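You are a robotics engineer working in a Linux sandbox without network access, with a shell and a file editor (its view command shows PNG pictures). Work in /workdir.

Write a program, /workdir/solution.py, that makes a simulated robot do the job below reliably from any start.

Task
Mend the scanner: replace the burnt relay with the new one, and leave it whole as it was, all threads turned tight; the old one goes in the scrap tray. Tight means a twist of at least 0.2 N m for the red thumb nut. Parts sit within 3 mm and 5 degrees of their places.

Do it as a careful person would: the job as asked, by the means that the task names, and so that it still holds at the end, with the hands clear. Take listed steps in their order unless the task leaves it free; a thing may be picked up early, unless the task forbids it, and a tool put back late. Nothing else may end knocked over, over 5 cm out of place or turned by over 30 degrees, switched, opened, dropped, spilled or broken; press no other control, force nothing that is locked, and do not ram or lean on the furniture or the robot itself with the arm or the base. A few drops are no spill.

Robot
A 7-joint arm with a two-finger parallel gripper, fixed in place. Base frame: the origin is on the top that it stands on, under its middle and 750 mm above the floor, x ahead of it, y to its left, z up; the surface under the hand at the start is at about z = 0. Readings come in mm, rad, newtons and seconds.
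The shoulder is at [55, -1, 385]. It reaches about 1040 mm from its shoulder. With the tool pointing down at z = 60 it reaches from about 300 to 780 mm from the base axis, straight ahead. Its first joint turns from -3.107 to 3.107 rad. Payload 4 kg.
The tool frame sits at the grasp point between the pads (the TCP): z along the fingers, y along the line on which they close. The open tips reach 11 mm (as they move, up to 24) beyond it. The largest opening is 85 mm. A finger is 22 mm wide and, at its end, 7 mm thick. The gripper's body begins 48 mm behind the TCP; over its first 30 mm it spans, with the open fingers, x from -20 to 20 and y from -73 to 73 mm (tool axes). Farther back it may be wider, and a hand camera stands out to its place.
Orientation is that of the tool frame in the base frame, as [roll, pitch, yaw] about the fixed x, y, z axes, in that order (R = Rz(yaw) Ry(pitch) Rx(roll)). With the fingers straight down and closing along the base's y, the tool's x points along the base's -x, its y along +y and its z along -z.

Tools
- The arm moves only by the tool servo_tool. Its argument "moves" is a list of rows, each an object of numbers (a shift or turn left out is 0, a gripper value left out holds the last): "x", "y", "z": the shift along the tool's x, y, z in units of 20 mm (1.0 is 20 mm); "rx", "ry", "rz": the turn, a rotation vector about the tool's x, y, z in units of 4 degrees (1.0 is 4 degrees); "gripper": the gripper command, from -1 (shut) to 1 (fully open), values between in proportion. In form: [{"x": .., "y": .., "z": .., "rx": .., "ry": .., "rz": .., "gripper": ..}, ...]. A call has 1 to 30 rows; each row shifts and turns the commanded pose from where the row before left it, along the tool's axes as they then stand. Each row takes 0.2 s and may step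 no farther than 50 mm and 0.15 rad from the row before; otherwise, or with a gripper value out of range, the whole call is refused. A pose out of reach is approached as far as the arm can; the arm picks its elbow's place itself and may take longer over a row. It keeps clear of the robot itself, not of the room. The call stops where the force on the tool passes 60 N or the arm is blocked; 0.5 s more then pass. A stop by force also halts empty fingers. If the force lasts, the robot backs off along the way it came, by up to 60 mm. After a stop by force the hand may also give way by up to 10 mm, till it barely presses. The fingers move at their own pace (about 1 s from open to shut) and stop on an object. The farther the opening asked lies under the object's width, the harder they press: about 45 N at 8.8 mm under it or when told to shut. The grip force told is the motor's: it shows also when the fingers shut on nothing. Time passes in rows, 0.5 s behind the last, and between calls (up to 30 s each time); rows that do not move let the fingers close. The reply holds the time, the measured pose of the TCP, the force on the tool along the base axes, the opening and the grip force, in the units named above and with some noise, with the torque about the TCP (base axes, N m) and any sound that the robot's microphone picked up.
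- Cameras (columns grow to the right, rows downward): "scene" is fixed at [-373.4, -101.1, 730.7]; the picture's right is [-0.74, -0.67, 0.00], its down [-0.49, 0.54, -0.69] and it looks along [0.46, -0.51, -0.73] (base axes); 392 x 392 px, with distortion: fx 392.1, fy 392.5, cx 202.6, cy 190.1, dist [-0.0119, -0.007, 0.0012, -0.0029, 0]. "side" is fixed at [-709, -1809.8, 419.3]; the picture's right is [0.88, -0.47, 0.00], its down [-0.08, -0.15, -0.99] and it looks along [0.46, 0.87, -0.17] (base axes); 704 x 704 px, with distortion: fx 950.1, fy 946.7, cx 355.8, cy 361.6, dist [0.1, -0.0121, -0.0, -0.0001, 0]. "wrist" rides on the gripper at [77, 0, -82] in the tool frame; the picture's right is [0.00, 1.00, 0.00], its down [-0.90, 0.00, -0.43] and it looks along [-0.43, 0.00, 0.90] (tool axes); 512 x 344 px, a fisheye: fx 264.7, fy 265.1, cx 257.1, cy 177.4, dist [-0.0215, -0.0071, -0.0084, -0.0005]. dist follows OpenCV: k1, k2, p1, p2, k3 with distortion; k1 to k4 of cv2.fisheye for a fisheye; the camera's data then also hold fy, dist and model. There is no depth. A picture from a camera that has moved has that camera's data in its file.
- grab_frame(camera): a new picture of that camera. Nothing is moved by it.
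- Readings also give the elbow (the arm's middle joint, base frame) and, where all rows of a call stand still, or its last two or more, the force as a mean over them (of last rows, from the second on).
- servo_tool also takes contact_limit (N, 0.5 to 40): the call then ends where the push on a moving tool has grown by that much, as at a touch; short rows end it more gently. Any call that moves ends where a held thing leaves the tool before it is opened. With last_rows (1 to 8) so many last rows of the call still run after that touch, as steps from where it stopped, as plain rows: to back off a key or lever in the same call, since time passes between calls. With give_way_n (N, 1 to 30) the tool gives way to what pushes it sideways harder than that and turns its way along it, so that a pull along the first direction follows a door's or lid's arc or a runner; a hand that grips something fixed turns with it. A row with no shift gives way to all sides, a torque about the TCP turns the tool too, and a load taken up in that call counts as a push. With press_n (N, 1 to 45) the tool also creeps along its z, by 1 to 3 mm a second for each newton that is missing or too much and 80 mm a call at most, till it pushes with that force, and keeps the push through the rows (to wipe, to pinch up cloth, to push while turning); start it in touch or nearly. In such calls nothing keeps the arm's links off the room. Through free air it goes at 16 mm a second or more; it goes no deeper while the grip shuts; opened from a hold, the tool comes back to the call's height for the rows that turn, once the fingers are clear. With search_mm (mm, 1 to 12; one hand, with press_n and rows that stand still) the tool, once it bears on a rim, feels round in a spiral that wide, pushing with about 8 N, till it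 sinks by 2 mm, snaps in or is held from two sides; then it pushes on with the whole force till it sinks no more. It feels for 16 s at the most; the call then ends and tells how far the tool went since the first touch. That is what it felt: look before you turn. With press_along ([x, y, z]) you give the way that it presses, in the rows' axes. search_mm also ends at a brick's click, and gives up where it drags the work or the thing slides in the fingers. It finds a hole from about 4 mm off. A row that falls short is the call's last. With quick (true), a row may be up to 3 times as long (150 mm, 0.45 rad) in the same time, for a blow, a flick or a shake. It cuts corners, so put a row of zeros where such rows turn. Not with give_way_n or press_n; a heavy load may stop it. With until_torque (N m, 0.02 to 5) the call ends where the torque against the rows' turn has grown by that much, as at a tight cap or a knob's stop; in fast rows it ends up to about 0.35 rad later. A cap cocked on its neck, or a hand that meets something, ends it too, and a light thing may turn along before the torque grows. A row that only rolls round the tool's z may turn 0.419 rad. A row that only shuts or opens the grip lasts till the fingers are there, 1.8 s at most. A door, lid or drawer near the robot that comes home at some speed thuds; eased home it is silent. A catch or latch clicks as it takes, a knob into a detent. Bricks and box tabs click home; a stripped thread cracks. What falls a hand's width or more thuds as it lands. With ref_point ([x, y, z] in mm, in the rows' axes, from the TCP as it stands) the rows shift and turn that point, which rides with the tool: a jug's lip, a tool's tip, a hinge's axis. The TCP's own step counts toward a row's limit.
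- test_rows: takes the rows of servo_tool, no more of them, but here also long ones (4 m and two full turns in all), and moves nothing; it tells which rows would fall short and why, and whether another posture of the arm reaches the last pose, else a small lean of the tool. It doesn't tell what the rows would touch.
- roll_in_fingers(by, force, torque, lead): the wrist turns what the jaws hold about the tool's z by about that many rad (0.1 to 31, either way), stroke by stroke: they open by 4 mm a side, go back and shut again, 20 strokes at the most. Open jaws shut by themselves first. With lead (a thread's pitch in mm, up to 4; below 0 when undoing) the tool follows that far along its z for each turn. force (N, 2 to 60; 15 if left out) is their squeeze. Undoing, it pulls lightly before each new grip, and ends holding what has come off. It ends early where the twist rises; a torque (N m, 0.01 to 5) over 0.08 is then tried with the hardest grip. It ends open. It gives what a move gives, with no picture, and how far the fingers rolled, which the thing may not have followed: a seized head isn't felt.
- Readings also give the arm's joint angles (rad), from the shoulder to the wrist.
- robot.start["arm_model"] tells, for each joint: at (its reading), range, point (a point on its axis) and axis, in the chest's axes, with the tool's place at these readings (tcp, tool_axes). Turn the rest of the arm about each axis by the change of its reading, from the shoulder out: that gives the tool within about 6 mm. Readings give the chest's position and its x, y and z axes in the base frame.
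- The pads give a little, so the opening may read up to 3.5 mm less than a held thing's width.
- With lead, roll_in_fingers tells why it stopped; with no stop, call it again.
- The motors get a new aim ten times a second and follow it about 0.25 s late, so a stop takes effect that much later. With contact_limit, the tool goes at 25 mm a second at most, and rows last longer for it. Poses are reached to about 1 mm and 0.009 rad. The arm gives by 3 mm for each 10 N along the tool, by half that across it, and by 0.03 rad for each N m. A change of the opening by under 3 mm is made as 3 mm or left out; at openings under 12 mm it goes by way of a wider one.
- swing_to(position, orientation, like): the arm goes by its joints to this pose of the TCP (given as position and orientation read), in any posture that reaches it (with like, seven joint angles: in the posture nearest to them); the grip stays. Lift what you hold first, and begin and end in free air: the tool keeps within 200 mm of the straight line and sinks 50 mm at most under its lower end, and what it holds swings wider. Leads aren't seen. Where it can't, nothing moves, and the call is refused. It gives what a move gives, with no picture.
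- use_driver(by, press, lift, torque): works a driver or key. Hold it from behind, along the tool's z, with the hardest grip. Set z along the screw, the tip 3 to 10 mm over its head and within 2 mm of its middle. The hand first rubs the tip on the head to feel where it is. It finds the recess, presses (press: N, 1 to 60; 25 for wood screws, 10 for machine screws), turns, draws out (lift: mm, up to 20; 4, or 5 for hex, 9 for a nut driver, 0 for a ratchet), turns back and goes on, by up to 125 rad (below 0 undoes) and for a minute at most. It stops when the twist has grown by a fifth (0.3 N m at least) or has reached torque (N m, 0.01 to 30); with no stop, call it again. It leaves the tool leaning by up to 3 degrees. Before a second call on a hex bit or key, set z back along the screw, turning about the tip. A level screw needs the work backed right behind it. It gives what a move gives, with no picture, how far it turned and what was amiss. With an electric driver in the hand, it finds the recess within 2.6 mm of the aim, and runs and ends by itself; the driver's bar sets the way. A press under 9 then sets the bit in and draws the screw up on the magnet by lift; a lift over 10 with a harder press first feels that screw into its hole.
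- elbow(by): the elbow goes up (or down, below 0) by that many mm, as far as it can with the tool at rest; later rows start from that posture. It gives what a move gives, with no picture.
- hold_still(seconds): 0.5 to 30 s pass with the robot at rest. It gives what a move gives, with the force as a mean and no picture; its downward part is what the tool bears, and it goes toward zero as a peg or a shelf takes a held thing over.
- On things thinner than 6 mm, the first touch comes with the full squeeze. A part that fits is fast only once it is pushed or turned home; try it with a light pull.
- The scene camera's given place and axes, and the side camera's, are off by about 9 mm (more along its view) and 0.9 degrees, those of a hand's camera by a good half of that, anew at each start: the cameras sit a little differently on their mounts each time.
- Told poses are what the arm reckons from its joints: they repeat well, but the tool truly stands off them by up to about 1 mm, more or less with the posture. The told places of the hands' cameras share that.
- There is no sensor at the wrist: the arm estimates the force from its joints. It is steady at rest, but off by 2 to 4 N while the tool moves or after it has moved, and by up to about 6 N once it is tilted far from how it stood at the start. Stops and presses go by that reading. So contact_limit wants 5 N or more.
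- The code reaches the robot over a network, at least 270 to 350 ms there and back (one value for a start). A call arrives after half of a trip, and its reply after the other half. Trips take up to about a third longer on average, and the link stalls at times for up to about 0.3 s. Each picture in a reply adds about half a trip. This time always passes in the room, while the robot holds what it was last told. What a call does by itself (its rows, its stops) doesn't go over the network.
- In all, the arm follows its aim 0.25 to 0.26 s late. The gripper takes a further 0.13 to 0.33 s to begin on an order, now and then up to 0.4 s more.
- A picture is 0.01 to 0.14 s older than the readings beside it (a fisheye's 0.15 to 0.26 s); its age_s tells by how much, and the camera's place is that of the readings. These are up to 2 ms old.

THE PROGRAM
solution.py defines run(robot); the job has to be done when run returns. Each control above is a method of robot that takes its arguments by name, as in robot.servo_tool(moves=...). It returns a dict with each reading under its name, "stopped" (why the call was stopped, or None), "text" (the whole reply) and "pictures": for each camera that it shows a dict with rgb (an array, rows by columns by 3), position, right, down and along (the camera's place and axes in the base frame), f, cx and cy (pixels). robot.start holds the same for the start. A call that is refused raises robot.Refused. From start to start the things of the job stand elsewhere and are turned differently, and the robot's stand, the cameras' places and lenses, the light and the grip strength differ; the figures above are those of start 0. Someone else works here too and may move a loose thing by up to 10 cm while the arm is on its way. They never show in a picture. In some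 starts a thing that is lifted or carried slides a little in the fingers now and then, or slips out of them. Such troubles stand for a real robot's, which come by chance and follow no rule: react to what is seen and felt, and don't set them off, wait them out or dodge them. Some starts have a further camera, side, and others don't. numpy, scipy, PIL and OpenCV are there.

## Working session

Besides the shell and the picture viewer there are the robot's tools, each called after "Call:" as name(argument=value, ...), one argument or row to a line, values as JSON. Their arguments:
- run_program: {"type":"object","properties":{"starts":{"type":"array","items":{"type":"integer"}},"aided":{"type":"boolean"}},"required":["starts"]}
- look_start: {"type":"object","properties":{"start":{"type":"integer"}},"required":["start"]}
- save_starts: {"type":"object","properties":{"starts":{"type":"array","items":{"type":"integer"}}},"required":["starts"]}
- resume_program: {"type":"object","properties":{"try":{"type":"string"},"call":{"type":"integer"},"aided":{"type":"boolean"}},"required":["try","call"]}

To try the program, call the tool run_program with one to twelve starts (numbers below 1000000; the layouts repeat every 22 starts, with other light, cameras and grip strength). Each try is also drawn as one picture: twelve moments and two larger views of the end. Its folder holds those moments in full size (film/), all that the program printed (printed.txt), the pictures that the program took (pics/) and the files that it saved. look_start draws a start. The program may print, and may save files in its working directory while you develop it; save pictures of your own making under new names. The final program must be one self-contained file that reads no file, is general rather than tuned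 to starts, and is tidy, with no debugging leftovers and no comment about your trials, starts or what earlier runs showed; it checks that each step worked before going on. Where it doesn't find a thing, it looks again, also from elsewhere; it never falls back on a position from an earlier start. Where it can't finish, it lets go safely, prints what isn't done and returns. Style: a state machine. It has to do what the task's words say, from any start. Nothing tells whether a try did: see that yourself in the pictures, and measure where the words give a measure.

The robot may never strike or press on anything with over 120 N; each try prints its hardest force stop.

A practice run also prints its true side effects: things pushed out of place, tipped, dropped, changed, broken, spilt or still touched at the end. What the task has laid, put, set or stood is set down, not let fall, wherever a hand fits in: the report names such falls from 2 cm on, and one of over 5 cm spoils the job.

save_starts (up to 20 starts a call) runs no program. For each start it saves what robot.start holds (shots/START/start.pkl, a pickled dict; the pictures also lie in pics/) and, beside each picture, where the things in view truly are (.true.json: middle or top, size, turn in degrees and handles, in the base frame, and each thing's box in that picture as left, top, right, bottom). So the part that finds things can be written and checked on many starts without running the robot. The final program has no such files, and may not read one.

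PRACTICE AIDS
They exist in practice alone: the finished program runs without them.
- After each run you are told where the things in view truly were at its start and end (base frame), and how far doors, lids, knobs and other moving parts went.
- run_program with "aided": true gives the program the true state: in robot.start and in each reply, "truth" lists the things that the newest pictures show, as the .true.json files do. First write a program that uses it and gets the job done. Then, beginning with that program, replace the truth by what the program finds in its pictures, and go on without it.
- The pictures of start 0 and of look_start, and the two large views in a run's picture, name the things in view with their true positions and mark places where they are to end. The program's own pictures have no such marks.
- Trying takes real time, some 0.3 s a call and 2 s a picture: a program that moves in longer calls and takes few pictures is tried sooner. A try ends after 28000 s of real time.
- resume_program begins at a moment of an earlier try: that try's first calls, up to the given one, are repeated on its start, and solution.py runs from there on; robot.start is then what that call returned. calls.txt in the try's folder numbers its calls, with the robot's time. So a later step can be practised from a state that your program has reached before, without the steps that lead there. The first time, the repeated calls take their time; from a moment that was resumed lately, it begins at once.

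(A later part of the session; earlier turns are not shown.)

```bash
cd /workdir; ls; cat runs/032_start14/log.txt | tail -60 | cut -c1-220; wc -l src/*
```

```text
__pycache__
build.sh
dev
pics
runs
shots
solution.py
src
src_020
src_029
src_031
start0
  960 raise_elbow<look_from<look_closely [592.2 406.  111.2] tw-45 ln0.3 F[1.5, 0.7, 0.4] Tz-0.12 op69.6 g0.0 q3=0.07 q6=1.12 eg248 out of reach, approached as far as the arm can: row 1
    pic 67 look_from<look_closely<find op69.6
  964 look_from<look_closely<find [550.9 369.1 109.7] tw-135 ln0.2 F[-0.2, 1.5, 1.1] Tz-0.3 op69.6 g0.0 q3=0.41 q6=0.99 eg231 
    pic 68 look_from<look_closely<find op69.6
    locate DRIVER spot<look_closely<find q0.98 at [555.46 428.19  20.96 179.8    0.12  30.35]
!! set_right: no way to set the driver board upright
  996 feel<draw_up<back_off [551.1 368.7 130.4] tw-135 ln0.2 F[0.0, 0.8, 0.5] Tz-0.07 op69.6 g0.0 q3=0.42 q6=1.02 eg244 
== set_right driver board
  998 look_from<look_closely<find [551.6 368.3 110.4] tw-135 ln0.2 F[1.2, 1.7, 0.1] Tz-0.03 op69.6 g0.2 q3=0.41 q6=1.00 eg231 
    pic 69 look_from<look_closely<find op69.6
  1002 look_from<look_closely<find [592.2 406.2 110.6] tw-45 ln0.1 F[-0.5, 0.3, 0.9] Tz-0.08 op69.6 g0.1 q3=0.07 q6=1.13 eg248 
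    pic 70 look_from<look_closely<find op69.6
  1006 look_from<look_closely<find [540.  469.2 111. ] tw45 ln0.2 F[-0.1, 0.3, 2.3] Tz0.01 op69.6 g0.1 q3=-0.25 q6=1.15 eg238 
    pic 71 look_from<look_closely<find op69.6
  1010 look_from<look_closely<find [495.5 432.3 111.1] tw135 ln0.4 F[-0.7, 2.6, 0.2] Tz-0.28 op69.6 g0.0 q3=-0.58 q6=1.03 eg278 
  1012 raise_elbow<look_from<look_closely [495.5 432.1 111.3] tw135 ln0.2 F[1.3, -0.6, -0.6] Tz-0.14 op69.6 g0.1 q3=-0.16 q6=0.95 eg237 out of reach, approached as far as the arm can: row 1
    pic 72 look_from<look_closely<find op69.6
    locate DRIVER spot<look_closely<find q0.95 at [ 555.44  428.39   21.12 -179.99   -0.13 -149.65]
!! set_right: no way to set the driver board upright
  1045 feel<draw_up<back_off [495.2 432.3 130.8] tw135 ln0.2 F[0.4, 1.3, 0.0] Tz-0.14 op69.6 g0.1 q3=-0.17 q6=0.98 eg250 
== set_right driver board
  1046 look_from<look_closely<find [495.9 432.7 110.6] tw135 ln0.2 F[2.4, 1.9, 2.0] Tz-0.26 op69.6 g0.0 q3=-0.17 q6=0.95 eg236 
    pic 73 look_from<look_closely<find op69.6
  1050 look_from<look_closely<find [539.4 467.9 110.2] tw45 ln0.5 F[-0.3, 0.8, 0.5] Tz0.03 op69.6 g0.1 q3=0.19 q6=1.15 eg202 
    pic 74 look_from<look_closely<find op69.6
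  1055 look_from<look_closely<find [592.  406.7 111.8] tw-45 ln0.3 F[-0.1, 0.3, 0.2] Tz-0.07 op69.6 g0.0 q3=0.50 q6=1.18 eg227 
  1056 raise_elbow<look_from<look_closely [591.9 407.  112.1] tw-45 ln0.3 F[0.4, 0.9, 1.1] Tz-0.13 op69.6 g0.0 q3=0.41 q6=1.16 eg232 out of reach, approached as far as the arm can: row 1
    pic 75 look_from<look_closely<find op69.6
  1061 look_from<look_closely<find [551.1 368.3 110.2] tw-135 ln0.1 F[0.8, 0.9, 0.6] Tz-0.05 op69.6 g0.0 q3=0.69 q6=1.08 eg215 
  1063 raise_elbow<look_from<look_closely [551.1 368.5 110.5] tw-135 ln0.1 F[0.3, 0.9, 0.5] Tz-0.14 op69.6 g0.1 q3=0.39 q6=0.99 eg232 out of reach, approached as far as the arm can: row 1
    pic 76 look_from<look_closely<find op69.6
    locate DRIVER spot<look_closely<find q0.96 at [ 555.51  428.33   20.86 -179.88   -0.12 -149.6 ]
!! set_right: no way to set the driver board upright
  1095 feel<draw_up<back_off [551.1 368.  130.2] tw-135 ln0.0 F[-0.3, 0.0, 0.9] Tz-0.06 op69.6 g0.0 q3=0.40 q6=1.02 eg245 
== set_right driver board
  1097 look_from<look_closely<find [550.7 368.7 110.4] tw-135 ln0.1 F[1.3, 1.4, 1.7] Tz-0.02 op69.6 g0.2 q3=0.39 q6=0.99 eg231 
    pic 77 look_from<look_closely<find op69.6
  1101 look_from<look_closely<find [593.  406.3 110.8] tw-45 ln0.2 F[-0.8, -0.5, 0.5] Tz-0.06 op69.6 g0.1 q3=0.05 q6=1.14 eg250 
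    pic 78 look_from<look_closely<find op69.6
  1105 look_from<look_closely<find [539.4 468.4 111. ] tw45 ln0.3 F[-2.2, 1.5, -0.5] Tz-0.21 op69.6 g0.1 q3=-0.27 q6=1.14 eg239 
    pic 79 look_from<look_closely<find op69.6
  1110 look_from<look_closely<find [495.3 432.1 110.8] tw135 ln0.3 F[-1.0, 0.2, 0.4] Tz-0.11 op69.6 g0.1 q3=-0.59 q6=1.04 eg280 
  1111 raise_elbow<look_from<look_closely [495.2 432.2 111. ] tw135 ln0.2 F[-0.2, -0.8, -1.0] Tz-0.08 op69.6 g0.0 q3=-0.25 q6=0.96 eg242 out of reach, approached as far as the arm can: row 1
    pic 80 look_from<look_closely<find op69.6
    locate DRIVER spot<look_closely<find q0.95 at [ 555.47  428.28   21.03 -179.9    -0.09 -149.63]
!! set_right: no way to set the driver board upright
  1144 feel<draw_up<back_off [495.5 432.2 131.7] tw135 ln0.3 F[0.7, 0.3, -1.3] Tz-0.05 op69.6 g0.0 q3=-0.26 q6=0.99 eg250 
== set_right driver board
  1145 look_from<look_closely<find [495.7 433.  109.7] tw135 ln0.2 F[0.8, 1.2, 0.5] Tz-0.06 op69.6 g0.1 q3=-0.23 q6=0.95 eg239 
    pic 81 look_from<look_closely<find op69.6
  1150 look_from<look_closely<find [538.3 468.6 110.6] tw45 ln0.4 F[-0.2, 0.5, -0.6] Tz-0.08 op69.6 g0.2 q3=0.10 q6=1.13 eg204 
    pic 82 look_from<look_closely<find op69.6
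  1154 look_from<look_closely<find [593.6 405.6 111.1] tw-45 ln0.4 F[0.5, 1.2, -0.2] Tz-0.05 op69.6 g0.1 q3=0.45 q6=1.18 eg228 
    pic 83 look_from<look_closely<find op69.6
  1159 look_from<look_closely<find [550.1 368.2 110.9] tw-135 ln0.3 F[2.6, 1.5, 0.4] Tz-0.42 op69.6 g0.1 q3=0.74 q6=1.09 eg213 
  1161 raise_elbow<look_from<look_closely [550.3 368.3 110.9] tw-135 ln0.3 F[0.9, 2.9, 1.1] Tz-0.19 op69.6 g0.1 q3=0.26 q6=0.95 eg244 out of reach, approached as far as the arm can: row 1
    pic 84 look_from<look_closely<find op69.6
    locate DRIVER spot<look_closely<find q0.96 at [555.61 428.3   21.07 179.69   0.08  30.41]
!! set_right: no way to set the driver board upright
  1196 feel<draw_up<withdraw [550.3 369.1 198.5] tw-135 ln0.3 F[1.6, 1.1, 1.1] Tz-0.13 op69.6 g0.0 q3=0.28 q6=1.13 eg292 
   99 src/10_head.py
  119 src/20_shapes.py
  166 src/30_models.py
  154 src/40_view.py
  180 src/50_find.py
  360 src/60_arm.py
  127 src/70_plan.py
  709 src/80_job.py
 1914 total
```

```bash
cd /workdir; cat src/80_job.py
```

```text
# ---------------------------------------------------------------- the job

SURE = 0.55         # share of a shape's borders that a picture has to confirm
THREAD = 6.0        # turns, and mm, from the start of a post's thread to the nut's seat
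TIGHT = 0.4         # N m
MOST_STEPS = 220


class Job:
    """A state machine: each state is a method that does one step, checks it and returns the next."""

    def __init__(self, robot):
        self.robot, self.arm = robot, Arm(robot)
        self.stand, self.wall = Thing('stand', STAND, np.eye(4)), Thing('wall', WALL)
        self.scanner, self.leaflet = Thing('scanner', CHASSIS), Thing('leaflet', LEAFLET)
        self.tray, self.holder = Thing('scrap tray', TRAY), Thing('relay holder', HOLDER)
        self.nuts = [Part(f'{name} thumb nut', NUT, NUT_KIND, flat(x, 0, 0, NUT_SEAT))
                     for name, x in zip(('first', 'second'), POSTS)]
        self.plates = [Part('shield plate', SHIELD, SHIELD_KIND, flat(0, 0, 0, 91)),
                       Part('driver board', DRIVER, DRIVER_KIND, flat(0, 0, 0, 71)),
                       Part('hold-down bar', BAR, BAR_KIND, flat(0, 0, 0, 55))]
        self.relays = [Part('relay', BURNT_RELAY, RELAY_KIND, flat(x, 0, 0, SOCKET_FLOOR)) for x in SOCKETS]
        self.new = Part('new relay', GOOD_RELAY, RELAY_KIND, None)
        self.parts = self.plates + self.nuts + self.relays + [self.new]
        self.burnt = self.bench = self.part = None
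        self.high_views, self.low_views, self.failed_grasps, self.laid_askew = [], [], [], []
        self.tight, self.regrip = set(self.nuts), False
        self.troubles = collections.Counter()

    def run(self):
        state, steps = self.find_scanner, 0
        while state:
            steps += 1
            if steps == MOST_STEPS:
                state = self.give_up
            try:
                state = state()
            except (Trouble, ValueError, self.robot.Refused) as trouble:
                state = self.after_trouble(state, trouble)

    # What is known

    def things(self, *without):
        things = [self.stand, self.wall, self.scanner, self.leaflet, self.tray, self.holder]
        things += [part for part in self.parts if part.where != LOST]
        return [thing for thing in things if thing.place is not None and thing not in without]

    def room(self, *without):
        return Room(self.things(self.arm.load, *without))

    def fitted(self):
        return [part for part in self.parts if part.where == FITTED]

    def opening_up(self):
        return self.burnt is None or self.burnt.where == FITTED

    def to_come_off(self):
        return [part for part in self.plates + self.nuts if part.where == FITTED and self.opening_up()]

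    def put_scanner(self, place):
        self.scanner.place = place
        for part in self.fitted():
            part.place = place @ part.seat

    def scanner_shape(self, whole):
        """The scanner as it now is; unless whole, only the edges that have no play count."""
        shape = Shape().add(CHASSIS)
        for part in self.fitted():
            shape.add(part.shape, part.seat, part.shape is GOOD_RELAY or (whole and part.kind is not RELAY_KIND))
        return shape

    def spots_for(self, parts, *without):
        for margin in (16, 9, 4):
            laid = lay_out(self.bench, parts, self.things(self.arm.load, *without), self.scanner.middle, margin)
            if laid is not None:
                return laid
        raise Trouble('no room on the bench')

    # Looking

    def travel(self, tool, *without):
        self.arm.travel(tool, self.room(*without))

    def look_from(self, point, height, twisted, degrees=0.0):
        """A view from over a point, or from the nearest pose that is clear."""
        room, around = self.room(), azimuth(point)
        for rise, share, out in itertools.product((0, 30, 60, 100, 150), (1, 0.5), (670, 620)):
            spot = ARM_AXIS + unit(around) * np.clip(radius(point), 290, out) + UP * (height + rise)
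            tool = pose(spot, down(around + twisted * share, degrees))
            if strain(tool) < 0 and room.clearance([tool], self.arm.balls()) > 15:
                self.arm.travel(tool, room)
                return self.arm.look()
        raise Trouble('no clear place to look from')

    def overview(self, around, attempt):
        """Two views from high up that take in the bench; each attempt is from somewhere else."""
        aside = (0, 1, -1)[attempt % 3]
        return [self.look_from(ARM_AXIS + unit(around + 9 * aside) * out, 335, 30 * aside, 15) for out in (560, 330)]

    def spot(self, thing, views, centre, span, close=False):
        """Look for a thing in some views; tells whether it was found."""
        others = self.things(thing)
        views, room = [view.behind(others) for view in views], Room(others)

        def allowed(place):
            if thing is self.leaflet:
                return apply(inverse(place), self.scanner.middle)[1] < -50
            before_leaflet = -apply(inverse(self.leaflet.place), apply(place, thing.shape.middle))[1]
            return 0 < before_leaflet < 450 and room.clearance([place], thing.shape.balls) > -6

        if close and thing.askew:
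            place, quality = locate(views, thing.shape, tumbles(thing.shape), centre, span, allowed, 10, 10, 112, thing.place)
        else:
            place, quality = locate(views, thing.shape, thing.rests, centre, span, allowed, hunch=thing.place)
        if quality < (SURE if close else SURE - 0.1):
            return False
        if thing.shape is NUT:
            place = place @ flat(0, 0, bearing(place[2]) + 90)
        elif thing is not self.leaflet:
            place = facing_like(place, thing.place)
        thing.place = place
        if thing.askew and thing.bottom < 3.5:
            thing.place = shifted(place, -UP * thing.bottom)
        return True

    def look_closely(self, thing, point):
        """Measure a thing near a point from two sides or, if it may be askew, from four; tells whether it is there."""
        height = 170 if thing.where == LOST else thing.top + 90
        if thing.askew:
            twists = np.copysign(1, twist(self.arm.tool)) * np.array([135, 45, -45, -135])
            views = [self.look_from(point + 60 * unit(azimuth(point) + twisted), height, twisted) for twisted in twists]
        else:
            first = np.copysign(50, twist(self.arm.tool))
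            views = [self.look_from(point, height, twisted) for twisted in (first, -first)]
        return self.spot(thing, views, point, 130, close=True)

    def find(self, thing):
        """Bring a loose thing's place up to date, looking ever more widely."""
        if thing.place is not None and self.look_closely(thing, thing.middle):
            return
        around = azimuth(self.scanner.middle)
        for attempt, along in enumerate((0, -90, 90)):
            spotted = self.spot(thing, self.overview(around, attempt), ARM_AXIS + unit(around) * 500, 400)
            if spotted and self.look_closely(thing, thing.middle):
                return
            if thing.where == LOST and self.look_closely(thing, apply(self.scanner.place, along * ALONG)):
                return
        raise Trouble(f'the {thing.name} is nowhere to be seen')

    def scanner_views(self):
        """Views of the scanner from above or, with a plate in the way, from beside it."""
        place, middle = self.scanner.place, self.scanner.middle
        along = wrap(bearing(place[:, 0]) - azimuth(middle), 180)
        if self.arm.load in self.plates:
            side = np.sign(apply(inverse(place), self.arm.tool[:3, 3])[1]) * 130 * place[:3, 1]
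            points = [middle + side, middle - side]
            stations = [(point, wrap(bearing(place[:, 0]) - azimuth(point), 180)) for point in points]
        else:
            stations = [(middle, along), (middle, along - np.copysign(90, along))]
        for point, twisted in stations:
            yield self.look_from(point, 170, twisted)

    def measure_scanner(self, count=1):
        """Make sure where the scanner stands, from at least so many views; gives the views."""
        views, before = [], self.scanner.place
        for view in self.scanner_views():
            views.append(view.behind(self.things(self.scanner, *self.fitted())))
            place, quality = fit(views, self.scanner_shape(False), before, [3, 3, 0, 0, 0, 2])
            moved = np.linalg.norm(apply(place, CHASSIS.corners) - apply(before, CHASSIS.corners), axis=1).max()
            if len(views) >= count and quality > SURE and moved < 1.5:
                if not self.arm.load:
                    self.put_scanner(place)
                return views
        if quality < SURE:
            place, quality = locate(views, self.scanner_shape(True), UPRIGHT, before[:3, 3], 160)
            if quality < SURE - 0.1:
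                raise Trouble('the scanner is not where it was')
        self.put_scanner(facing_like(place, before))
        return views

    def height_over_seat(self, part, views):
        """How far a part stands over its seat, by the pictures; None unless they show it squarely there."""
        views = [view.behind([other for other in self.fitted() if other is not part]) for view in views]
        seat, play = self.scanner.place @ part.seat, [0, 0, 3, 0, 0, 0] if part in self.nuts else [1, 1, 3, 3, 3, 2]
        fits = [fit(views, part.shape, shifted(seat, UP * rise), play) for rise in (0, 3, 6)]
        place, quality = max(fits, key=lambda found: found[1])
        shift, vector = difference(seat, place)
        square = np.linalg.norm(shift[:2]) < 2.5 and np.linalg.norm(vector) < np.radians(3)
        return shift[2] if square and quality > SURE - 0.1 else None

    def measure_in_hand(self):
        """See how the held part sits in the fingers now; tells whether the picture shows it."""
        arm, part = self.arm, self.arm.load
        view, tool, spin = arm.look(), arm.tool, 0 if part in self.nuts else 0.5

        def slid(place):
            return np.linalg.norm(apply(place, part.shape.middle) - part.middle)

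        def likelihood(found):
            return found[1] - 0.014 * slid(found[0]) - 0.001 * angle_between(found[0][:3, 2], part.place[:3, 2])

        place, quality = fit([view], part.shape, part.place, [1, 0.5, 0, 0.3, 0.5, spin], tool[:3, :3])
        if quality < SURE + 0.1 or slid(place) > 1.5:
            starts = (tool @ pose((slide, 0, sink), turn([0, np.radians(tip), 0])) @ part.in_hand
                      for slide, sink, tip in itertools.product(range(-16, 17, 4), (-4, 0, 4, 8), (-14, -7, 0, 7, 14)))
            fits = (fit([view], part.shape, start, [4, 0.5, 3, 0.5, 5, spin], tool[:3, :3]) for start in starts)
            place, quality = max([(place, quality)] + [found for found in fits if found[1] > SURE + 0.05], key=likelihood)
        if quality > SURE - 0.15:
            part.in_hand, part.place = inverse(tool) @ place, place
        return quality > SURE - 0.15

    def make_sure_of(self, thing):
        """One more look from where the hand is: the thing must not have been moved meanwhile."""
        fitted = self.fitted() if thing is self.scanner else []
        shape = self.scanner_shape(True) if fitted else thing.shape
        view = self.arm.look().behind(self.things(thing, *fitted))
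        place, quality = fit([view], shape, thing.place, [2, 2, 0, 0, 0, 1])
        if quality < SURE - 0.2 or apart(place, thing.place) > 4:
            raise Trouble(f'the {thing.name} is no longer where it was')

    # Handling

    def tool_for(self, place):
        return off_the_base(place @ inverse(self.arm.load.in_hand), self.arm.load.height)

    def reach_for(self, part, tool, opening):
        """Bring the open fingers down round a part, feeling the way."""
        arm = self.arm
        self.travel(backed(tool, 50))
        arm.open(opening)
        self.make_sure_of(self.scanner if part.where == FITTED else part)
        if arm.lower(backed(tool, 4)) > 3:
            raise Trouble(f'the fingers did not get down round the {part.name}')
        arm.steer(tool, 0.7)
        if part.where == LOOSE and part is not self.burnt:
            self.make_sure_of(part)

    def pick_up(self, part, grasp):
        """Take a loose part and lift it clear of what it lay on."""
        arm = self.arm
        self.failed_grasps.append(part.place @ grasp.tool)
        self.reach_for(part, part.place @ grasp.tool, grasp.opening)
        arm.take(part, grasp.width)
        on_scanner = part.top > 35 and apart(part.place, self.scanner.place) < 200
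        if not arm.draw_up(arm.height + (POST_TOP + 8 - part.bottom if on_scanner else 15), 15):
            self.let_go(LOST)
            raise Trouble(f'the {part.name} is caught on something')
        self.failed_grasps.clear()

    def has_failed(self, tool):
        """Whether a grasp like this one has just been tried in vain."""
        changes = (difference(failed, tool) for failed in self.failed_grasps)
        return any(np.linalg.norm(shift) < 3 and np.linalg.norm(vector) < 0.1 for shift, vector in changes)

    def straight_grasps(self, part):
        """The grasps from straight above that the hand has room for, if a part stands upright on the bench."""
        if part.place[2, 2] < 0.99 or part.bottom > 1:
            return []
        room = self.room(part)
        return [grasp for grasp in upright_grasps(part) if room.admits(part.place @ grasp.tool, grasp.opening)]

    def way_to(self, tool, opening):
        """The empty hand's way into a grasp, or None if there is no room for it."""
        arm, room = self.arm, self.room()
        path = room.admits(tool, opening) and arm.route(arm.tool, backed(tool, 50), room, arm.balls())
        return path + [tool] if path else None

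    def plan_move(self, part, grasps):
        """The best grasp and release on a part's way to upright that the arm can follow."""
        arm, room, reserved = self.arm, self.room(part), self.spots_for(self.to_come_off(), part)
        options = moves(self.bench, part, grasps, self.things(part), reserved, self.laid_askew)
        for grasp, goal in itertools.islice(options, 200):
            take, put = part.place @ grasp.tool, goal @ grasp.tool
            there = [arm.tool] if arm.load else self.way_to(take, grasp.opening)
            onward = arm.route(shifted(take, UP * 45), shifted(put, UP * 45), room, hand_balls(grasp.opening))
            if onward and arm.can_follow(there + onward + [put]):
                return grasp, goal
        raise Trouble(f'no way to set the {part.name} upright')

    def set_down(self, place, borne=True):
        """Carry the held part to a pose and lower it; tells whether it got there and, if it should be, is borne."""
        arm = self.arm
        self.travel(shifted(self.tool_for(place), UP * 45))
        for _ in range(2):
            doubt = 4 if arm.load is not self.burnt and self.measure_in_hand() else 9
            if -doubt - 3 < arm.lower(self.tool_for(place), 5, beyond=(doubt + 5) * borne) < doubt:
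< truncated lines 287-397 >
...) else self.survey
        if self.arm.load:
            self.part = self.arm.load
            if self.part is self.burnt:
                return self.scrap
            return self.lay_down if self.part.askew else self.park if self.opening_up() else self.mount
        if self.arm.wound_up:
            return self.unwind
        for self.part in sorted(self.parts, key=lambda part: part.where != LOST):
            if self.part.where == LOST:
                return self.search
            if self.part.where == LOOSE and self.part.askew:
                return self.set_right
        if self.opening_up():
            for self.part in self.nuts + self.plates:
                if self.part.where == FITTED:
                    return self.unscrew if self.part in self.nuts else self.lift_off
            self.part = self.burnt
            return self.lift_off if self.burnt else self.tell_burnt
        for self.part in [self.new] + self.plates[::-1] + self.nuts:
            if self.part.where == LOOSE:
                return self.fetch
            if self.part in self.nuts and self.part not in self.tight:
                return self.screw_down
        self.part = None
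        return self.inspect

    def unwind(self):
        """Rise into free air and swing the arm back into its usual posture."""
        arm = self.arm
        arm.glide(line(arm.tool, at_height(arm.tool, max(arm.height, 180)), 30))
        arm.glide(line(arm.tool, arm.tool @ pose(axes=turn(UP * arm.joints[6] / 2)), 30))
        arm.glide(line(arm.tool, at_height(arm.tool, 300), 30))
        arm.swing(from_polar(azimuth(self.scanner.middle), 430, 340, 0))
        if arm.wound_up:
            raise Trouble('the arm is still wound up')
        return self.choose

    def set_right(self):
        """See whether a part stands upright where it can be taken from above, and take it up if not."""
        part = self.part
        self.find(part)
        if part is not self.burnt and self.straight_grasps(part):
            part.askew, self.laid_askew = False, []
            return self.choose
        grasps = [grasp for slack in (SLACK, SLACK / 2) for grasp in pinches(part, part.place, slack)
                  if not self.has_failed(part.place @ grasp.tool) and self.way_to(part.place @ grasp.tool, grasp.opening)]
        if not grasps:
            raise Trouble(f'the hand cannot get at the {part.name}')
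        if part is self.burnt:
            self.pick_up(part, min(grasps, key=lambda grasp: awkwardness(part, part.place, grasp)))
        else:
            self.pick_up(part, self.plan_move(part, grasps)[0])
        return self.choose

    def lay_down(self):
        """Set the held part on the bench, as nearly upright as its grasp allows."""
        arm, part = self.arm, self.arm.load
        _, goal = self.plan_move(part, [Grasp(inverse(part.in_hand), arm.pinch, arm.pinch + SLACK)])
        self.leave_on_bench(goal)
        self.laid_askew.append(goal)
        return self.choose

    def unscrew(self):
        """Turn a nut until a light pull lifts it off its post."""
        arm, nut = self.arm, self.part
        self.measure_scanner()
        low, high = self.stroke_range(nut)
        self.reach_for(nut, self.over_nut(nut, (low + high) / 2, 0), nut.width + SLACK)
        self.tight.discard(nut)
        turns, step = 0.0, (high - low) / 360
        while turns < 2 * THREAD:
            self.turn_back(nut, low, min(turns, THREAD))
            if self.stroke(nut, high - low, min(step, max(THREAD - turns, 0))):
                raise Trouble(f'the {nut.name} will not turn')
            turns += step
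            if turns > THREAD - 0.5 and arm.draw_up(NUT_SEAT + THREAD + nut.height + 5, 8, step=1.5):
                nut.place = arm.tool @ inverse(upright_grasps(nut)[0].tool)
                arm.take(nut, nut.width)
                arm.draw_up(arm.height + 15, 10)
                return self.choose
        raise Trouble(f'the {nut.name} does not come off')

    def lift_off(self):
        """Lift a plate off the posts, or the burnt relay out of its socket."""
        arm, part = self.arm, self.part
        self.measure_scanner()
        room = self.room(self.scanner, *self.fitted())
        tools = [part.place @ grasp.tool for grasp in upright_grasps(part)]
        tool = min(tools, key=lambda tool: abs(twist(tool)) + 360 * (not room.admits(tool, part.width + SLACK)))
        self.reach_for(part, tool, part.width + SLACK)
        arm.take(part, part.width)
        clear = part.height + 8 + (POST_TOP if part in self.plates else self.relays[0].seat[2, 3] + 31)
        if not arm.draw_up(clear, 15 if part in self.plates else 25):
            arm.lower(tool)
            self.let_go(FITTED)
            raise Trouble(f'the {part.name} is stuck')
        return self.choose

    def tell_burnt(self):
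        """The burnt relay is the one that is not blue."""
        views = self.measure_scanner(2)
        rim = np.column_stack([rectangle(12.5, 22), np.full(4, 31)])
        blues = []
        for relay in self.relays:
            points = apply(relay.place, rim)
            colours = [view.colours(view.project(points)[None])[0][view.shows(points)] for view in views]
            blues.append(np.median(np.vstack(colours) @ BLUE))
        if min(blues) > 0.4 * sorted(blues)[1]:
            raise Trouble('no relay looks burnt')
        self.burnt = self.relays[int(np.argmin(blues))]
        self.burnt.name, self.new.seat = 'burnt relay', self.burnt.seat
        for relay in self.relays:
            relay.shape = BURNT_RELAY if relay is self.burnt else GOOD_RELAY
        return self.choose

    def park(self):
        """Lay the held part on the bench, leaving room for the plates that are still to come off."""
        part = self.arm.load
        parts = [other for other in self.parts if other is part or other in self.to_come_off()]
        self.leave_on_bench(self.spots_for(parts)[parts.index(part)].place)
        return self.choose

    def scrap(self):
        """Set the burnt relay down in the scrap tray."""
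        arm, relay, tray = self.arm, self.burnt, self.tray
        self.find(tray)
        around, out = azimuth(tray.middle), radius(tray.middle)
        for degrees, nearer in itertools.product((0, 15, 30), (0, 12, 24)):
            place = pose(axes=down(around, degrees)) @ relay.in_hand
            place = shifted(place, ARM_AXIS + unit(around) * (out - nearer) - apply(place, relay.shape.middle))
            place = shifted(place, UP * (4 - apply(place, relay.shape.corners)[:, 2].min()))
            if self.room(tray).admits(self.tool_for(place), relay.width + SLACK):
                break
        else:
            raise Trouble('the scrap tray is out of reach')
        if not self.set_down(place):
            raise Trouble("the burnt relay is not borne at the height of the tray's floor")
        self.make_sure_of(tray)
        self.let_go(SCRAPPED)
        arm.follow(line(arm.tool, shifted(arm.tool, UP * 45), 20))
        return self.choose

    def fetch(self):
        """Pick a part up from the bench to mount it."""
        part = self.part
        grasps = self.straight_grasps(part) if self.look_closely(part, part.middle) else []
        if not grasps:
            part.askew = True
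            return self.set_right

        def wrist_turn(grasp):
            seated = abs(twist(self.scanner.place @ part.seat @ grasp.tool))
            return abs(twist(part.place @ grasp.tool)) + 2 * seated * (part in self.plates)

        self.pick_up(part, min(grasps, key=wrist_turn))
        return self.choose

    def mount(self):
        """Put the held part over the posts, or into the socket, and lower it to its seat."""
        arm, part = self.arm, self.arm.load
        is_nut, is_relay = part in self.nuts, part is self.new
        self.measure_scanner()
        room = self.room(self.scanner, *self.fitted())

        def wrist_turn(spin):
            tool = self.tool_for(self.scanner.place @ part.seat @ flat(0, 0, spin))
            kept = 0 if is_nut or is_relay or spin == 0 else 180
            return abs(twist(tool)) + kept + 720 * (not room.admits(tool, part.width + SLACK))

        spin = min(part.kind.spins, key=wrist_turn)
        seat = self.scanner.place @ part.seat @ flat(0, 0, spin, THREAD if is_nut else 0)
        entry = SOCKET_RIM if is_relay else POST_TOP
        self.travel(self.tool_for(at_height(seat, entry + (35 if is_relay else 20))))
        if not self.measure_in_hand():
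            raise Trouble(f'the {part.name} sits oddly in the fingers')
        if arm.lower(self.tool_for(at_height(seat, entry + 8))) > 3:
            raise Trouble(f'the {part.name} met something on its way down')
        arm.steer(self.tool_for(at_height(seat, entry + 5)), 0.6)
        arm.steer(self.tool_for(at_height(seat, entry + 2.5)), 0.3)
        left = arm.lower(self.tool_for(at_height(seat, entry - 5)), step=2.5)
        if is_relay:
            home = arm.press(22)
            if not home:
                arm.wiggle_in(25, 4)
                home = 'snap' in arm.reply['text'] or arm.press(22)
        else:
            if left > 3:
                arm.wiggle_in(7, 3)
            for _ in range(2):
                if arm.lower(at_height(arm.tool, self.tool_for(seat)[2, 3]), beyond=4) < 2:
                    break
                arm.wiggle_in(7, 2)
        self.measure_in_hand()
        if not (is_relay and home) and (part.place[2, 3] > seat[2, 3] + 2 or apart(part.place, seat) > 2.5):
            raise Trouble(f'the {part.name} did not go down to its seat')
        self.let_go(FITTED)
        self.put_scanner(self.scanner.place)
        return self.screw_down if is_nut else self.check_seat

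    def check_seat(self):
        """See that the part just put in sits at its height."""
        part = self.part
        self.arm.follow(line(self.arm.tool, shifted(self.arm.tool, UP * 30), 15))
        over = self.height_over_seat(part, self.measure_scanner(2))
        if over is None or over > 2.4:
            part.where = LOST
            raise Trouble(f'the {part.name} is not seen on its seat')
        return self.choose

    def screw_down(self):
        """Run a nut down its thread and tighten it."""
        arm, nut = self.arm, self.part
        at_hand = apart(arm.tool, nut.place) < 5 and arm.height < NUT_SEAT + THREAD + nut.height + 5
        if not at_hand:
            self.measure_scanner()
        low, high = self.stroke_range(nut)
        if not at_hand:
            self.reach_for(nut, self.over_nut(nut, (low + high) / 2, 2.5), nut.width + SLACK)
        turns, step, tight = 0.0, (high - low) / 360, False
        while turns < THREAD + 4 and not tight:
            self.turn_back(nut, high, 2.5)
            turns += step
            if self.stroke(nut, low - high, -step - 0.5, until_torque=0.3) or turns > THREAD + 2:
                self.turn_back(nut, (low + high) / 2, 1.5)
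                tight = arm.twist_tight(TIGHT)
        arm.open(nut.width + SLACK)
        arm.follow(line(arm.tool, shifted(arm.tool, UP * 30), 15))
        over = self.height_over_seat(nut, self.measure_scanner(2))
        if over is None:
            nut.where = LOST
            raise Trouble(f'the {nut.name} is not seen on its post')
        if tight and over > 4.5:
            return self.unscrew
        if not tight or over > 1:
            raise Trouble(f'the {nut.name} is not tight yet')
        self.tight.add(nut)
        return self.choose

    def search(self):
        """Find a part that got away; a nut may have stayed on its post and the burnt relay may lie in the tray."""
        part = self.part
        part.askew, self.laid_askew = True, []
        self.find(part)
        part.where = LOOSE
        if part in self.nuts and apart(part.place, self.scanner.place @ part.seat) < 3 and part.bottom > NUT_SEAT - 4:
            part.where, part.askew = FITTED, False
            self.put_scanner(self.scanner.place)
        elif part is self.burnt and self.tray.place is not None and part.bottom < 10:
            if (np.abs(apply(inverse(self.tray.place), part.middle)[:2]) < 47).all():
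                part.where = SCRAPPED
        return self.choose

    def inspect(self):
        """Take a last look at the closed scanner and leave the hand clear above it."""
        views = self.measure_scanner(2)
        for self.part in self.nuts:
            over = self.height_over_seat(self.part, views)
            if over is None or over > 1.5:
                self.tight.discard(self.part)
                raise Trouble(f'the {self.part.name} is not down on the shield plate')
        self.travel(at_height(self.arm.tool, 250))
        print('Done: the new relay is in, the scanner is closed and the burnt relay is in the scrap tray.')
        return None

    def after_trouble(self, state, trouble):
        print(f'{state.__name__}: {trouble}')
        if state in (self.give_up, self.withdraw):
            return self.withdraw if state == self.give_up else self.report
        key = state.__name__, self.part
        self.troubles[key] += 1
        self.regrip = state == self.mount and self.troubles[key] % 2 == 0
        return self.give_up if self.troubles[key] > 5 or self.troubles.total() > 30 else self.back_off

    def back_off(self):
        """Get clear of whatever went wrong, then go on from what is known."""
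        arm = self.arm
        if not arm.load and self.part and arm.opening < self.part.width + SLACK - 3:
            arm.open(self.part.width + SLACK)
        over_scanner = self.scanner.place is not None and apart(arm.tool, self.scanner.place) < 110
        if arm.height < 200:
            arm.draw_up(max(arm.height + 20, 150 * over_scanner), 15)
        return self.park if self.regrip and arm.load else self.choose

    def give_up(self):
        """Lay what is held on a free spot."""
        if self.arm.load:
            self.arm.draw_up(self.arm.height + 40, 15)
            self.park()
        return self.withdraw

    def withdraw(self):
        """Lower whatever is still held until it is borne, let go and lift the hand clear."""
        arm = self.arm
        if arm.load:
            arm.lower(at_height(arm.tool, 10))
            self.let_go(LOOSE)
        arm.open(max(arm.opening, 45))
        arm.draw_up(max(arm.height, 200), 15)
        return self.report

    def report(self):
        undone = [f'the {part.name} is not in the scanner' for part in [self.new] + self.plates + self.nuts
                  if part.where != FITTED]
        undone += [f'the {nut.name} is not tight' for nut in self.nuts if nut.where == FITTED and nut not in self.tight]
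        if self.burnt is None or self.burnt.where != SCRAPPED:
            undone.append('the burnt relay is not in the scrap tray')
        print('Not finished: ' + '; '.join(undone or ['the last check failed']) + '.')
        return None


def run(robot):
    Job(robot).run()
```

```bash
cd /workdir; cat src/70_plan.py; cat dev/offline.py; cat dev/inj.sh; cat build.sh
```

```text
# ---------------------------------------------------------------- grasps and spots

MOST_LEAN = 57.0

# The tool's pose in a part's own frame, the part's width there, and the opening with which the fingers come and go.
Grasp = collections.namedtuple('Grasp', 'tool width opening')


def finger_tips(opening):
    corners = rectangle(22, opening + 14)
    return np.column_stack([corners, np.full(4, finger_reach(opening))])


def lowest_tip(tool, opening):
    return apply(tool, finger_tips(opening))[:, 2].min()


def is_handy(tool):
    """Whether the wrist is not twisted far and the fingers do not point away from the base."""
    return abs(twist(tool)) < 115 and tool[:3, 2] @ unit(azimuth(tool[:3, 3])) < 0.35


def upright_grasps(part):
    """The grasps with the fingers straight down on an upright part."""
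    return [Grasp(pose(UP * part.height, down(spin)), part.width, part.width + SLACK) for spin in part.kind.spins]


def pinches(part, place, slack=SLACK):
    """The grasps that take a part however it lies, with the finger tips a little over what it lies on."""
    bottom = apply(place, part.shape.corners)[:, 2].min()
    for hold, side, degrees in itertools.product(part.kind.holds, (1, -1), (-52, -45, -38, -30, -15, 0, 15, 30, 38, 45, 52)):
        across = side * place[:3, :3] @ hold.axis
        if abs(across[2]) > np.sin(np.radians(MOST_LEAN)):
            continue
        along = np.cross(UP, across) / np.linalg.norm(across[:2])
        axes = np.column_stack([along, across, np.cross(along, across)]) @ turn([0, np.radians(degrees), 0])
        tool = pose(apply(place, hold.middle) - (finger_reach(hold.width) - hold.depth) * axes[:, 2], axes)
        tips = min(lowest_tip(tool, opening) for opening in (hold.width, hold.width + slack)) - bottom
        for rise in {max(0, floor - tips) for floor in ((2, 5, 8.5) if abs(degrees) <= 30 else (2,))}:
            if rise < hold.depth + 5 and lean(tool) < MOST_LEAN:
                yield Grasp(inverse(place) @ backed(tool, rise), hold.width, hold.width + slack)


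def releases(part, grasp, rung):
    """The poses over a spot in which a grasp can let a part go so that it rests on a rung, each with its cost."""
    for tilted, spin in itertools.product(rung, part.kind.spins):
        place = tilted @ flat(0, 0, spin)
        tool = place @ grasp.tool
        if lean(tool) < MOST_LEAN:
            bulk = hand_balls(grasp.opening)[hand_balls(grasp.opening)[:, 3] > 5]
            drop = max(0, 1 - lowest_tip(tool, grasp.width), 9 - (apply(tool, bulk[:, :3])[:, 2] - bulk[:, 3]).min())
            if drop < 10:
                tilt = angle_between(tilted[2, :3], rung[0][2, :3])
                yield lean(tool) ** 2 / 45 + 0.3 * tilt + 3 * drop, shifted(place, UP * drop)


def awkwardness(part, place, grasp):
    """Leaning, shallow, wide, tight and off-centre grasps are the worse ones."""
    tips = apply(grasp.tool, UP * finger_reach(grasp.width))
    tool = place @ grasp.tool
    return (lean(tool) ** 2 / 45 + 0.5 * tool[2, 3] + 0.5 * abs(tips[0] - part.shape.middle[0])
            + 0.5 * grasp.width + 5 * (grasp.width + SLACK - grasp.opening))


def transfers(part, place, grasps, rungs):
    """Pairs of a grasp and a release that bring a part from a pose to one of the rungs, the best first."""
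    found = [(cost + awkwardness(part, place, grasp), grasp, release)
             for grasp in grasps for rung in rungs for cost, release in releases(part, grasp, rung)]
    return [(grasp, release) for _, grasp, release in sorted(found, key=lambda transfer: transfer[0])]


def lay_out(bench, parts, things, near, margin):
    """Spots on the bench for all these parts and the hand that sets them down, or None."""
    if not parts:
        return []
    part, room, tried = parts[0], Room(things), np.zeros((0, 3))
    grasp = inverse(part.in_hand) if part.where == HELD else upright_grasps(part)[0].tool
    outline = np.vstack([part.shape.corners, apply(grasp, finger_tips(part.width + SLACK))])
    spots = bench.spots(outline, things, margin)
    twists = wrap(spots[:, 2] + bearing(grasp[:, 0]) - bearing((spots - ARM_AXIS).T))
    costs = np.linalg.norm(spots[:, :2] - near[:2], axis=1) + 0.5 * np.abs(radius(spots) - 450) + 0.5 * np.abs(twists)
    dead_ends = 0
    for spot in spots[np.argsort(costs)]:
        if ((np.linalg.norm(tried[:, :2] - spot[:2], axis=1) < 30) & (np.abs(wrap(tried[:, 2] - spot[2])) < 20)).any():
            continue
        tried = np.vstack([tried, spot])
        if room.admits(flat(*spot) @ grasp, part.width + SLACK, 12):
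            laid = Thing(part.name, part.shape, flat(*spot))
            others = lay_out(bench, parts[1:], things + [laid], near, margin)
            if others is not None:
                return [laid] + others
            dead_ends += 1
            if dead_ends > 3 * len(parts):
                break
    return None


def moves(bench, part, grasps, things, reserved, tried):
    """Ways to get a part upright, the best first: a grasp, and the pose in which the part is let go.

    Where no grasp sets it upright at once, it is laid where the next one takes it up the ladder, and not
    the way in which that has been tried before.
    """
    room, rungs = Room(things), part.kind.ladder
    for rank, others in [(0, things + reserved)] + [(rank, things) for rank in range(len(rungs))]:
        rung, later, onward = rungs[rank], Room(others), upright_grasps(part)
        if rank:
            onward = [grasp for grasp, _ in transfers(part, rung[0], pinches(part, rung[0]), rungs[:rank])]

        def leads_on(spot, goal):
            if rank and any(np.linalg.norm(difference(before, goal)[1]) < 0.45 for before in tried):
                return False
            tools = ((spot @ rung[0] @ grasp.tool, grasp.opening) for grasp in onward[:6])
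            return any(is_handy(tool) and later.admits(tool, opening, 10) for tool, opening in tools)

        for grasp, release in transfers(part, part.place, grasps, [rung])[:16]:
            put = release @ grasp.tool
            outline = np.vstack([apply(place, part.shape.corners) for place in (release, rung[0])]) * [1, 1, 0]
            spots = bench.spots(outline, others, 14, stride=6)
            twists = wrap(spots[:, 2] + bearing(put[:, 1]) + 90 - bearing((spots - ARM_AXIS).T))
            costs = (np.abs(radius(spots) - 500) + 0.3 * np.linalg.norm(spots[:, :2] - part.middle[:2], axis=1)
                     + np.abs(twists - twist(part.place @ grasp.tool) / 2))
            likeliest = (flat(*spot) for spot in spots[np.argsort(costs)][:2500])
            good = (spot for spot in likeliest
                    if room.admits(spot @ put, grasp.opening) and leads_on(spot, spot @ release))
            yield from ((grasp, spot @ release) for spot in itertools.islice(good, 0, 20, 5))

exec(open('/workdir/dev/cases.py').read())
import time
def offline(run, index):
    """a Job as it stood at a logged state, without a robot"""
    n=int(run.split('start')[1])
    class R:
        start=pickle.load(open(f'/workdir/shots/{n if os.path.exists(f"/workdir/shots/{n}") else n%22}/start.pkl','rb')); Refused=KeyError
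    g=dict(globals()); g['_pickle']=pickle; exec(open('/workdir/dev/resume.py').read(),g)
    job=g['revive'](R,run,index); job.arm.can_follow=lambda *a: True
    return job
#!/bin/sh
cd /workdir; (cat src/*.py dev/trace.py; echo "SALT, MOST_DROPS, HAZARD = $1, $2, $3"; cat dev/inject.py) > solution.py; python -m py_compile solution.py
#!/bin/sh
cd /workdir
if [ "$1" = final ]; then cat src/*.py > solution.py; else cat src/*.py dev/trace.py > solution.py; fi
python -m py_compile solution.py && wc -l solution.py
```

```bash
cd /workdir; sed -n 280,400p src/80_job.py
```

```text
    def set_down(self, place, borne=True):
        """Carry the held part to a pose and lower it; tells whether it got there and, if it should be, is borne."""
        arm = self.arm
        self.travel(shifted(self.tool_for(place), UP * 45))
        for _ in range(2):
            doubt = 4 if arm.load is not self.burnt and self.measure_in_hand() else 9
            if -doubt - 3 < arm.lower(self.tool_for(place), 5, beyond=(doubt + 5) * borne) < doubt:
                return True
        return False

    def let_go(self, where):
        arm, part = self.arm, self.arm.load
        opening = arm.pinch + SLACK + 1
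        dip = -lowest_tip(arm.tool, opening)
        if dip > 1:
            arm.follow(line(arm.tool, shifted(arm.tool, UP * dip), 10))
        arm.open(opening)
        part.where = where

    def leave_on_bench(self, place):
        arm, part = self.arm, self.arm.load
        laid = Thing(part.name, part.shape, place)
        if not self.set_down(place, laid.bottom < 1):
            self.bench.rule_out(laid)
            raise Trouble(f'the {part.name} is not borne at the height of the bench')
        self.let_go(LOOSE)
        part.place = pose((*part.place[:2, 3], place[2, 3]), place[:3, :3])
        arm.follow(line(arm.tool, backed(arm.tool, 45), 20))

    def stroke_range(self, nut):
        """The wrist's twists between which the hand and the arm are clear over a nut."""
        room = self.room(self.scanner, *self.fitted())
        runs = itertools.groupby(range(-130, 131, 10),
                                 lambda twisted: room.admits(self.over_nut(nut, twisted, 0), nut.width + SLACK, 10))
        twists = max((list(run) for clear, run in runs if clear), key=len, default=[])
        spare = sum(self.troubles[state, nut] for state in ('unscrew', 'screw_down'))
        twists = twists[spare:len(twists) - spare]
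        while len(twists) > 3:
            low, high = twists[0], twists[-1]
            stroke = [self.over_nut(nut, twisted, 0) for twisted in twists[len(twists) // 2::-1] + twists]
            approach = sweep([polar(self.arm.tool), polar(stroke[0])])
            gaps = self.arm.elbow_gaps(approach + stroke)[len(approach):]
            if min(gaps) > ELBOW_ROOM and self.arm.can_follow(approach + stroke):
                return low, high
            twists = twists[1:-1]
        raise Trouble(f'no room to turn the {nut.name}')

    def over_nut(self, nut, twisted, rise):
        seat = (self.scanner.place @ nut.seat)[:3, 3]
        return off_the_base(from_polar(azimuth(seat), radius(seat), seat[2] + nut.height + rise, twisted), 15)

    def stroke(self, nut, degrees, rise, **options):
        """Pinch a nut and turn it; tells whether the turn was stopped."""
        stopped = self.arm.run([grip_row(nut.width - 10)] + self.arm.roll(degrees, rise), **options)
        if abs(self.arm.opening - nut.width) > 4:
            raise Trouble(f'the fingers missed the {nut.name}')
        return stopped

    def turn_back(self, nut, twisted, rise):
        """Let go of a nut and bring the open fingers to the start of the next stroke."""
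        arm = self.arm
        if arm.cramped:
            arm.open(nut.width + SLACK)
            arm.raise_elbow()
        arm.run([grip_row(nut.width + SLACK)] + arm.roll(twisted - twist(arm.tool)))
        if arm.cramped:
            arm.raise_elbow()
        arm.steer(self.over_nut(nut, twisted, rise), 0.7)

    # States

    def find_scanner(self):
        """Find the scanner, first in the fixed cameras, and learn on it how the hand's camera sits."""
        arm, shape, attempt = self.arm, self.scanner_shape(True), self.troubles['find_scanner', None]
        cameras = sorted(self.robot.start['pictures'], key=lambda camera: camera != 'scene')
        camera = cameras[attempt % len(cameras)]
        picture = self.robot.grab_frame(camera=camera)['pictures'][camera]
        hint, quality = locate([arm.view(picture) if camera == 'wrist' else View(picture)], shape, UPRIGHT,
                               ARM_AXIS, 600, lambda place: 200 < radius(place[:3, 3]) < 750)
        if quality < 0.3:
            raise Trouble(f'the {camera} camera does not show the scanner')
        self.high_views = self.overview(azimuth(hint[:3, 3]), attempt)
        levels = [flat(0, 0, 0, z) for z in (-14, 0, 14)]
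        place, quality = locate(self.high_views[1:], shape, levels, hint[:3, 3], 150, rise=10, hunch=hint)
        if quality < 0.35:
            raise Trouble('the hand camera does not show the scanner')
        # The scanner stands on the bench, so its seeming height is an error of the camera's place.
        mount = np.append(-place[2, 3] * self.high_views[1].told[2, :3], np.zeros(3))
        place = at_height(place, 0)
        self.put_scanner(place)
        self.low_views = [self.look_from(place[:3, 3], 180, twisted) for twisted in (-135, -45, 45, 135)]
        for _ in range(2):
            mount, place, quality = fit_mount(self.low_views + self.high_views, shape, place, mount)
        if quality < SURE:
            raise Trouble('the views of the scanner disagree')
        arm.mount = mount
        self.put_scanner(place)
        return self.survey

    def survey(self):
        """Find the other things and map the free bench."""
        around, attempt = azimuth(self.scanner.middle), self.troubles['survey', None]
        views = self.overview(around, attempt) if attempt else self.high_views
        middle = ARM_AXIS + unit(around) * 500
        if not self.spot(self.leaflet, views, self.scanner.middle, 450):
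            raise Trouble('the leaflet is not to be seen')
        self.wall.place = self.leaflet.place
        self.arm.backdrop = Room([self.leaflet, self.wall])
        for thing in (self.tray, self.holder, self.new):
            self.spot(thing, views, middle, 400)
        edge = front_edge(views, self.leaflet.place, self.things(self.stand, self.wall))
        self.bench = Bench(views + self.low_views, self.leaflet.place, edge, self.things())
        return self.choose

    def choose(self):
        """Pick the next step from where the parts are."""
        if self.bench is None:
            return self.find_scanner if self.scanner.place is None or not self.arm.mount.any() else self.survey
        if self.arm.load:
            self.part = self.arm.load
            if self.part is self.burnt:
```

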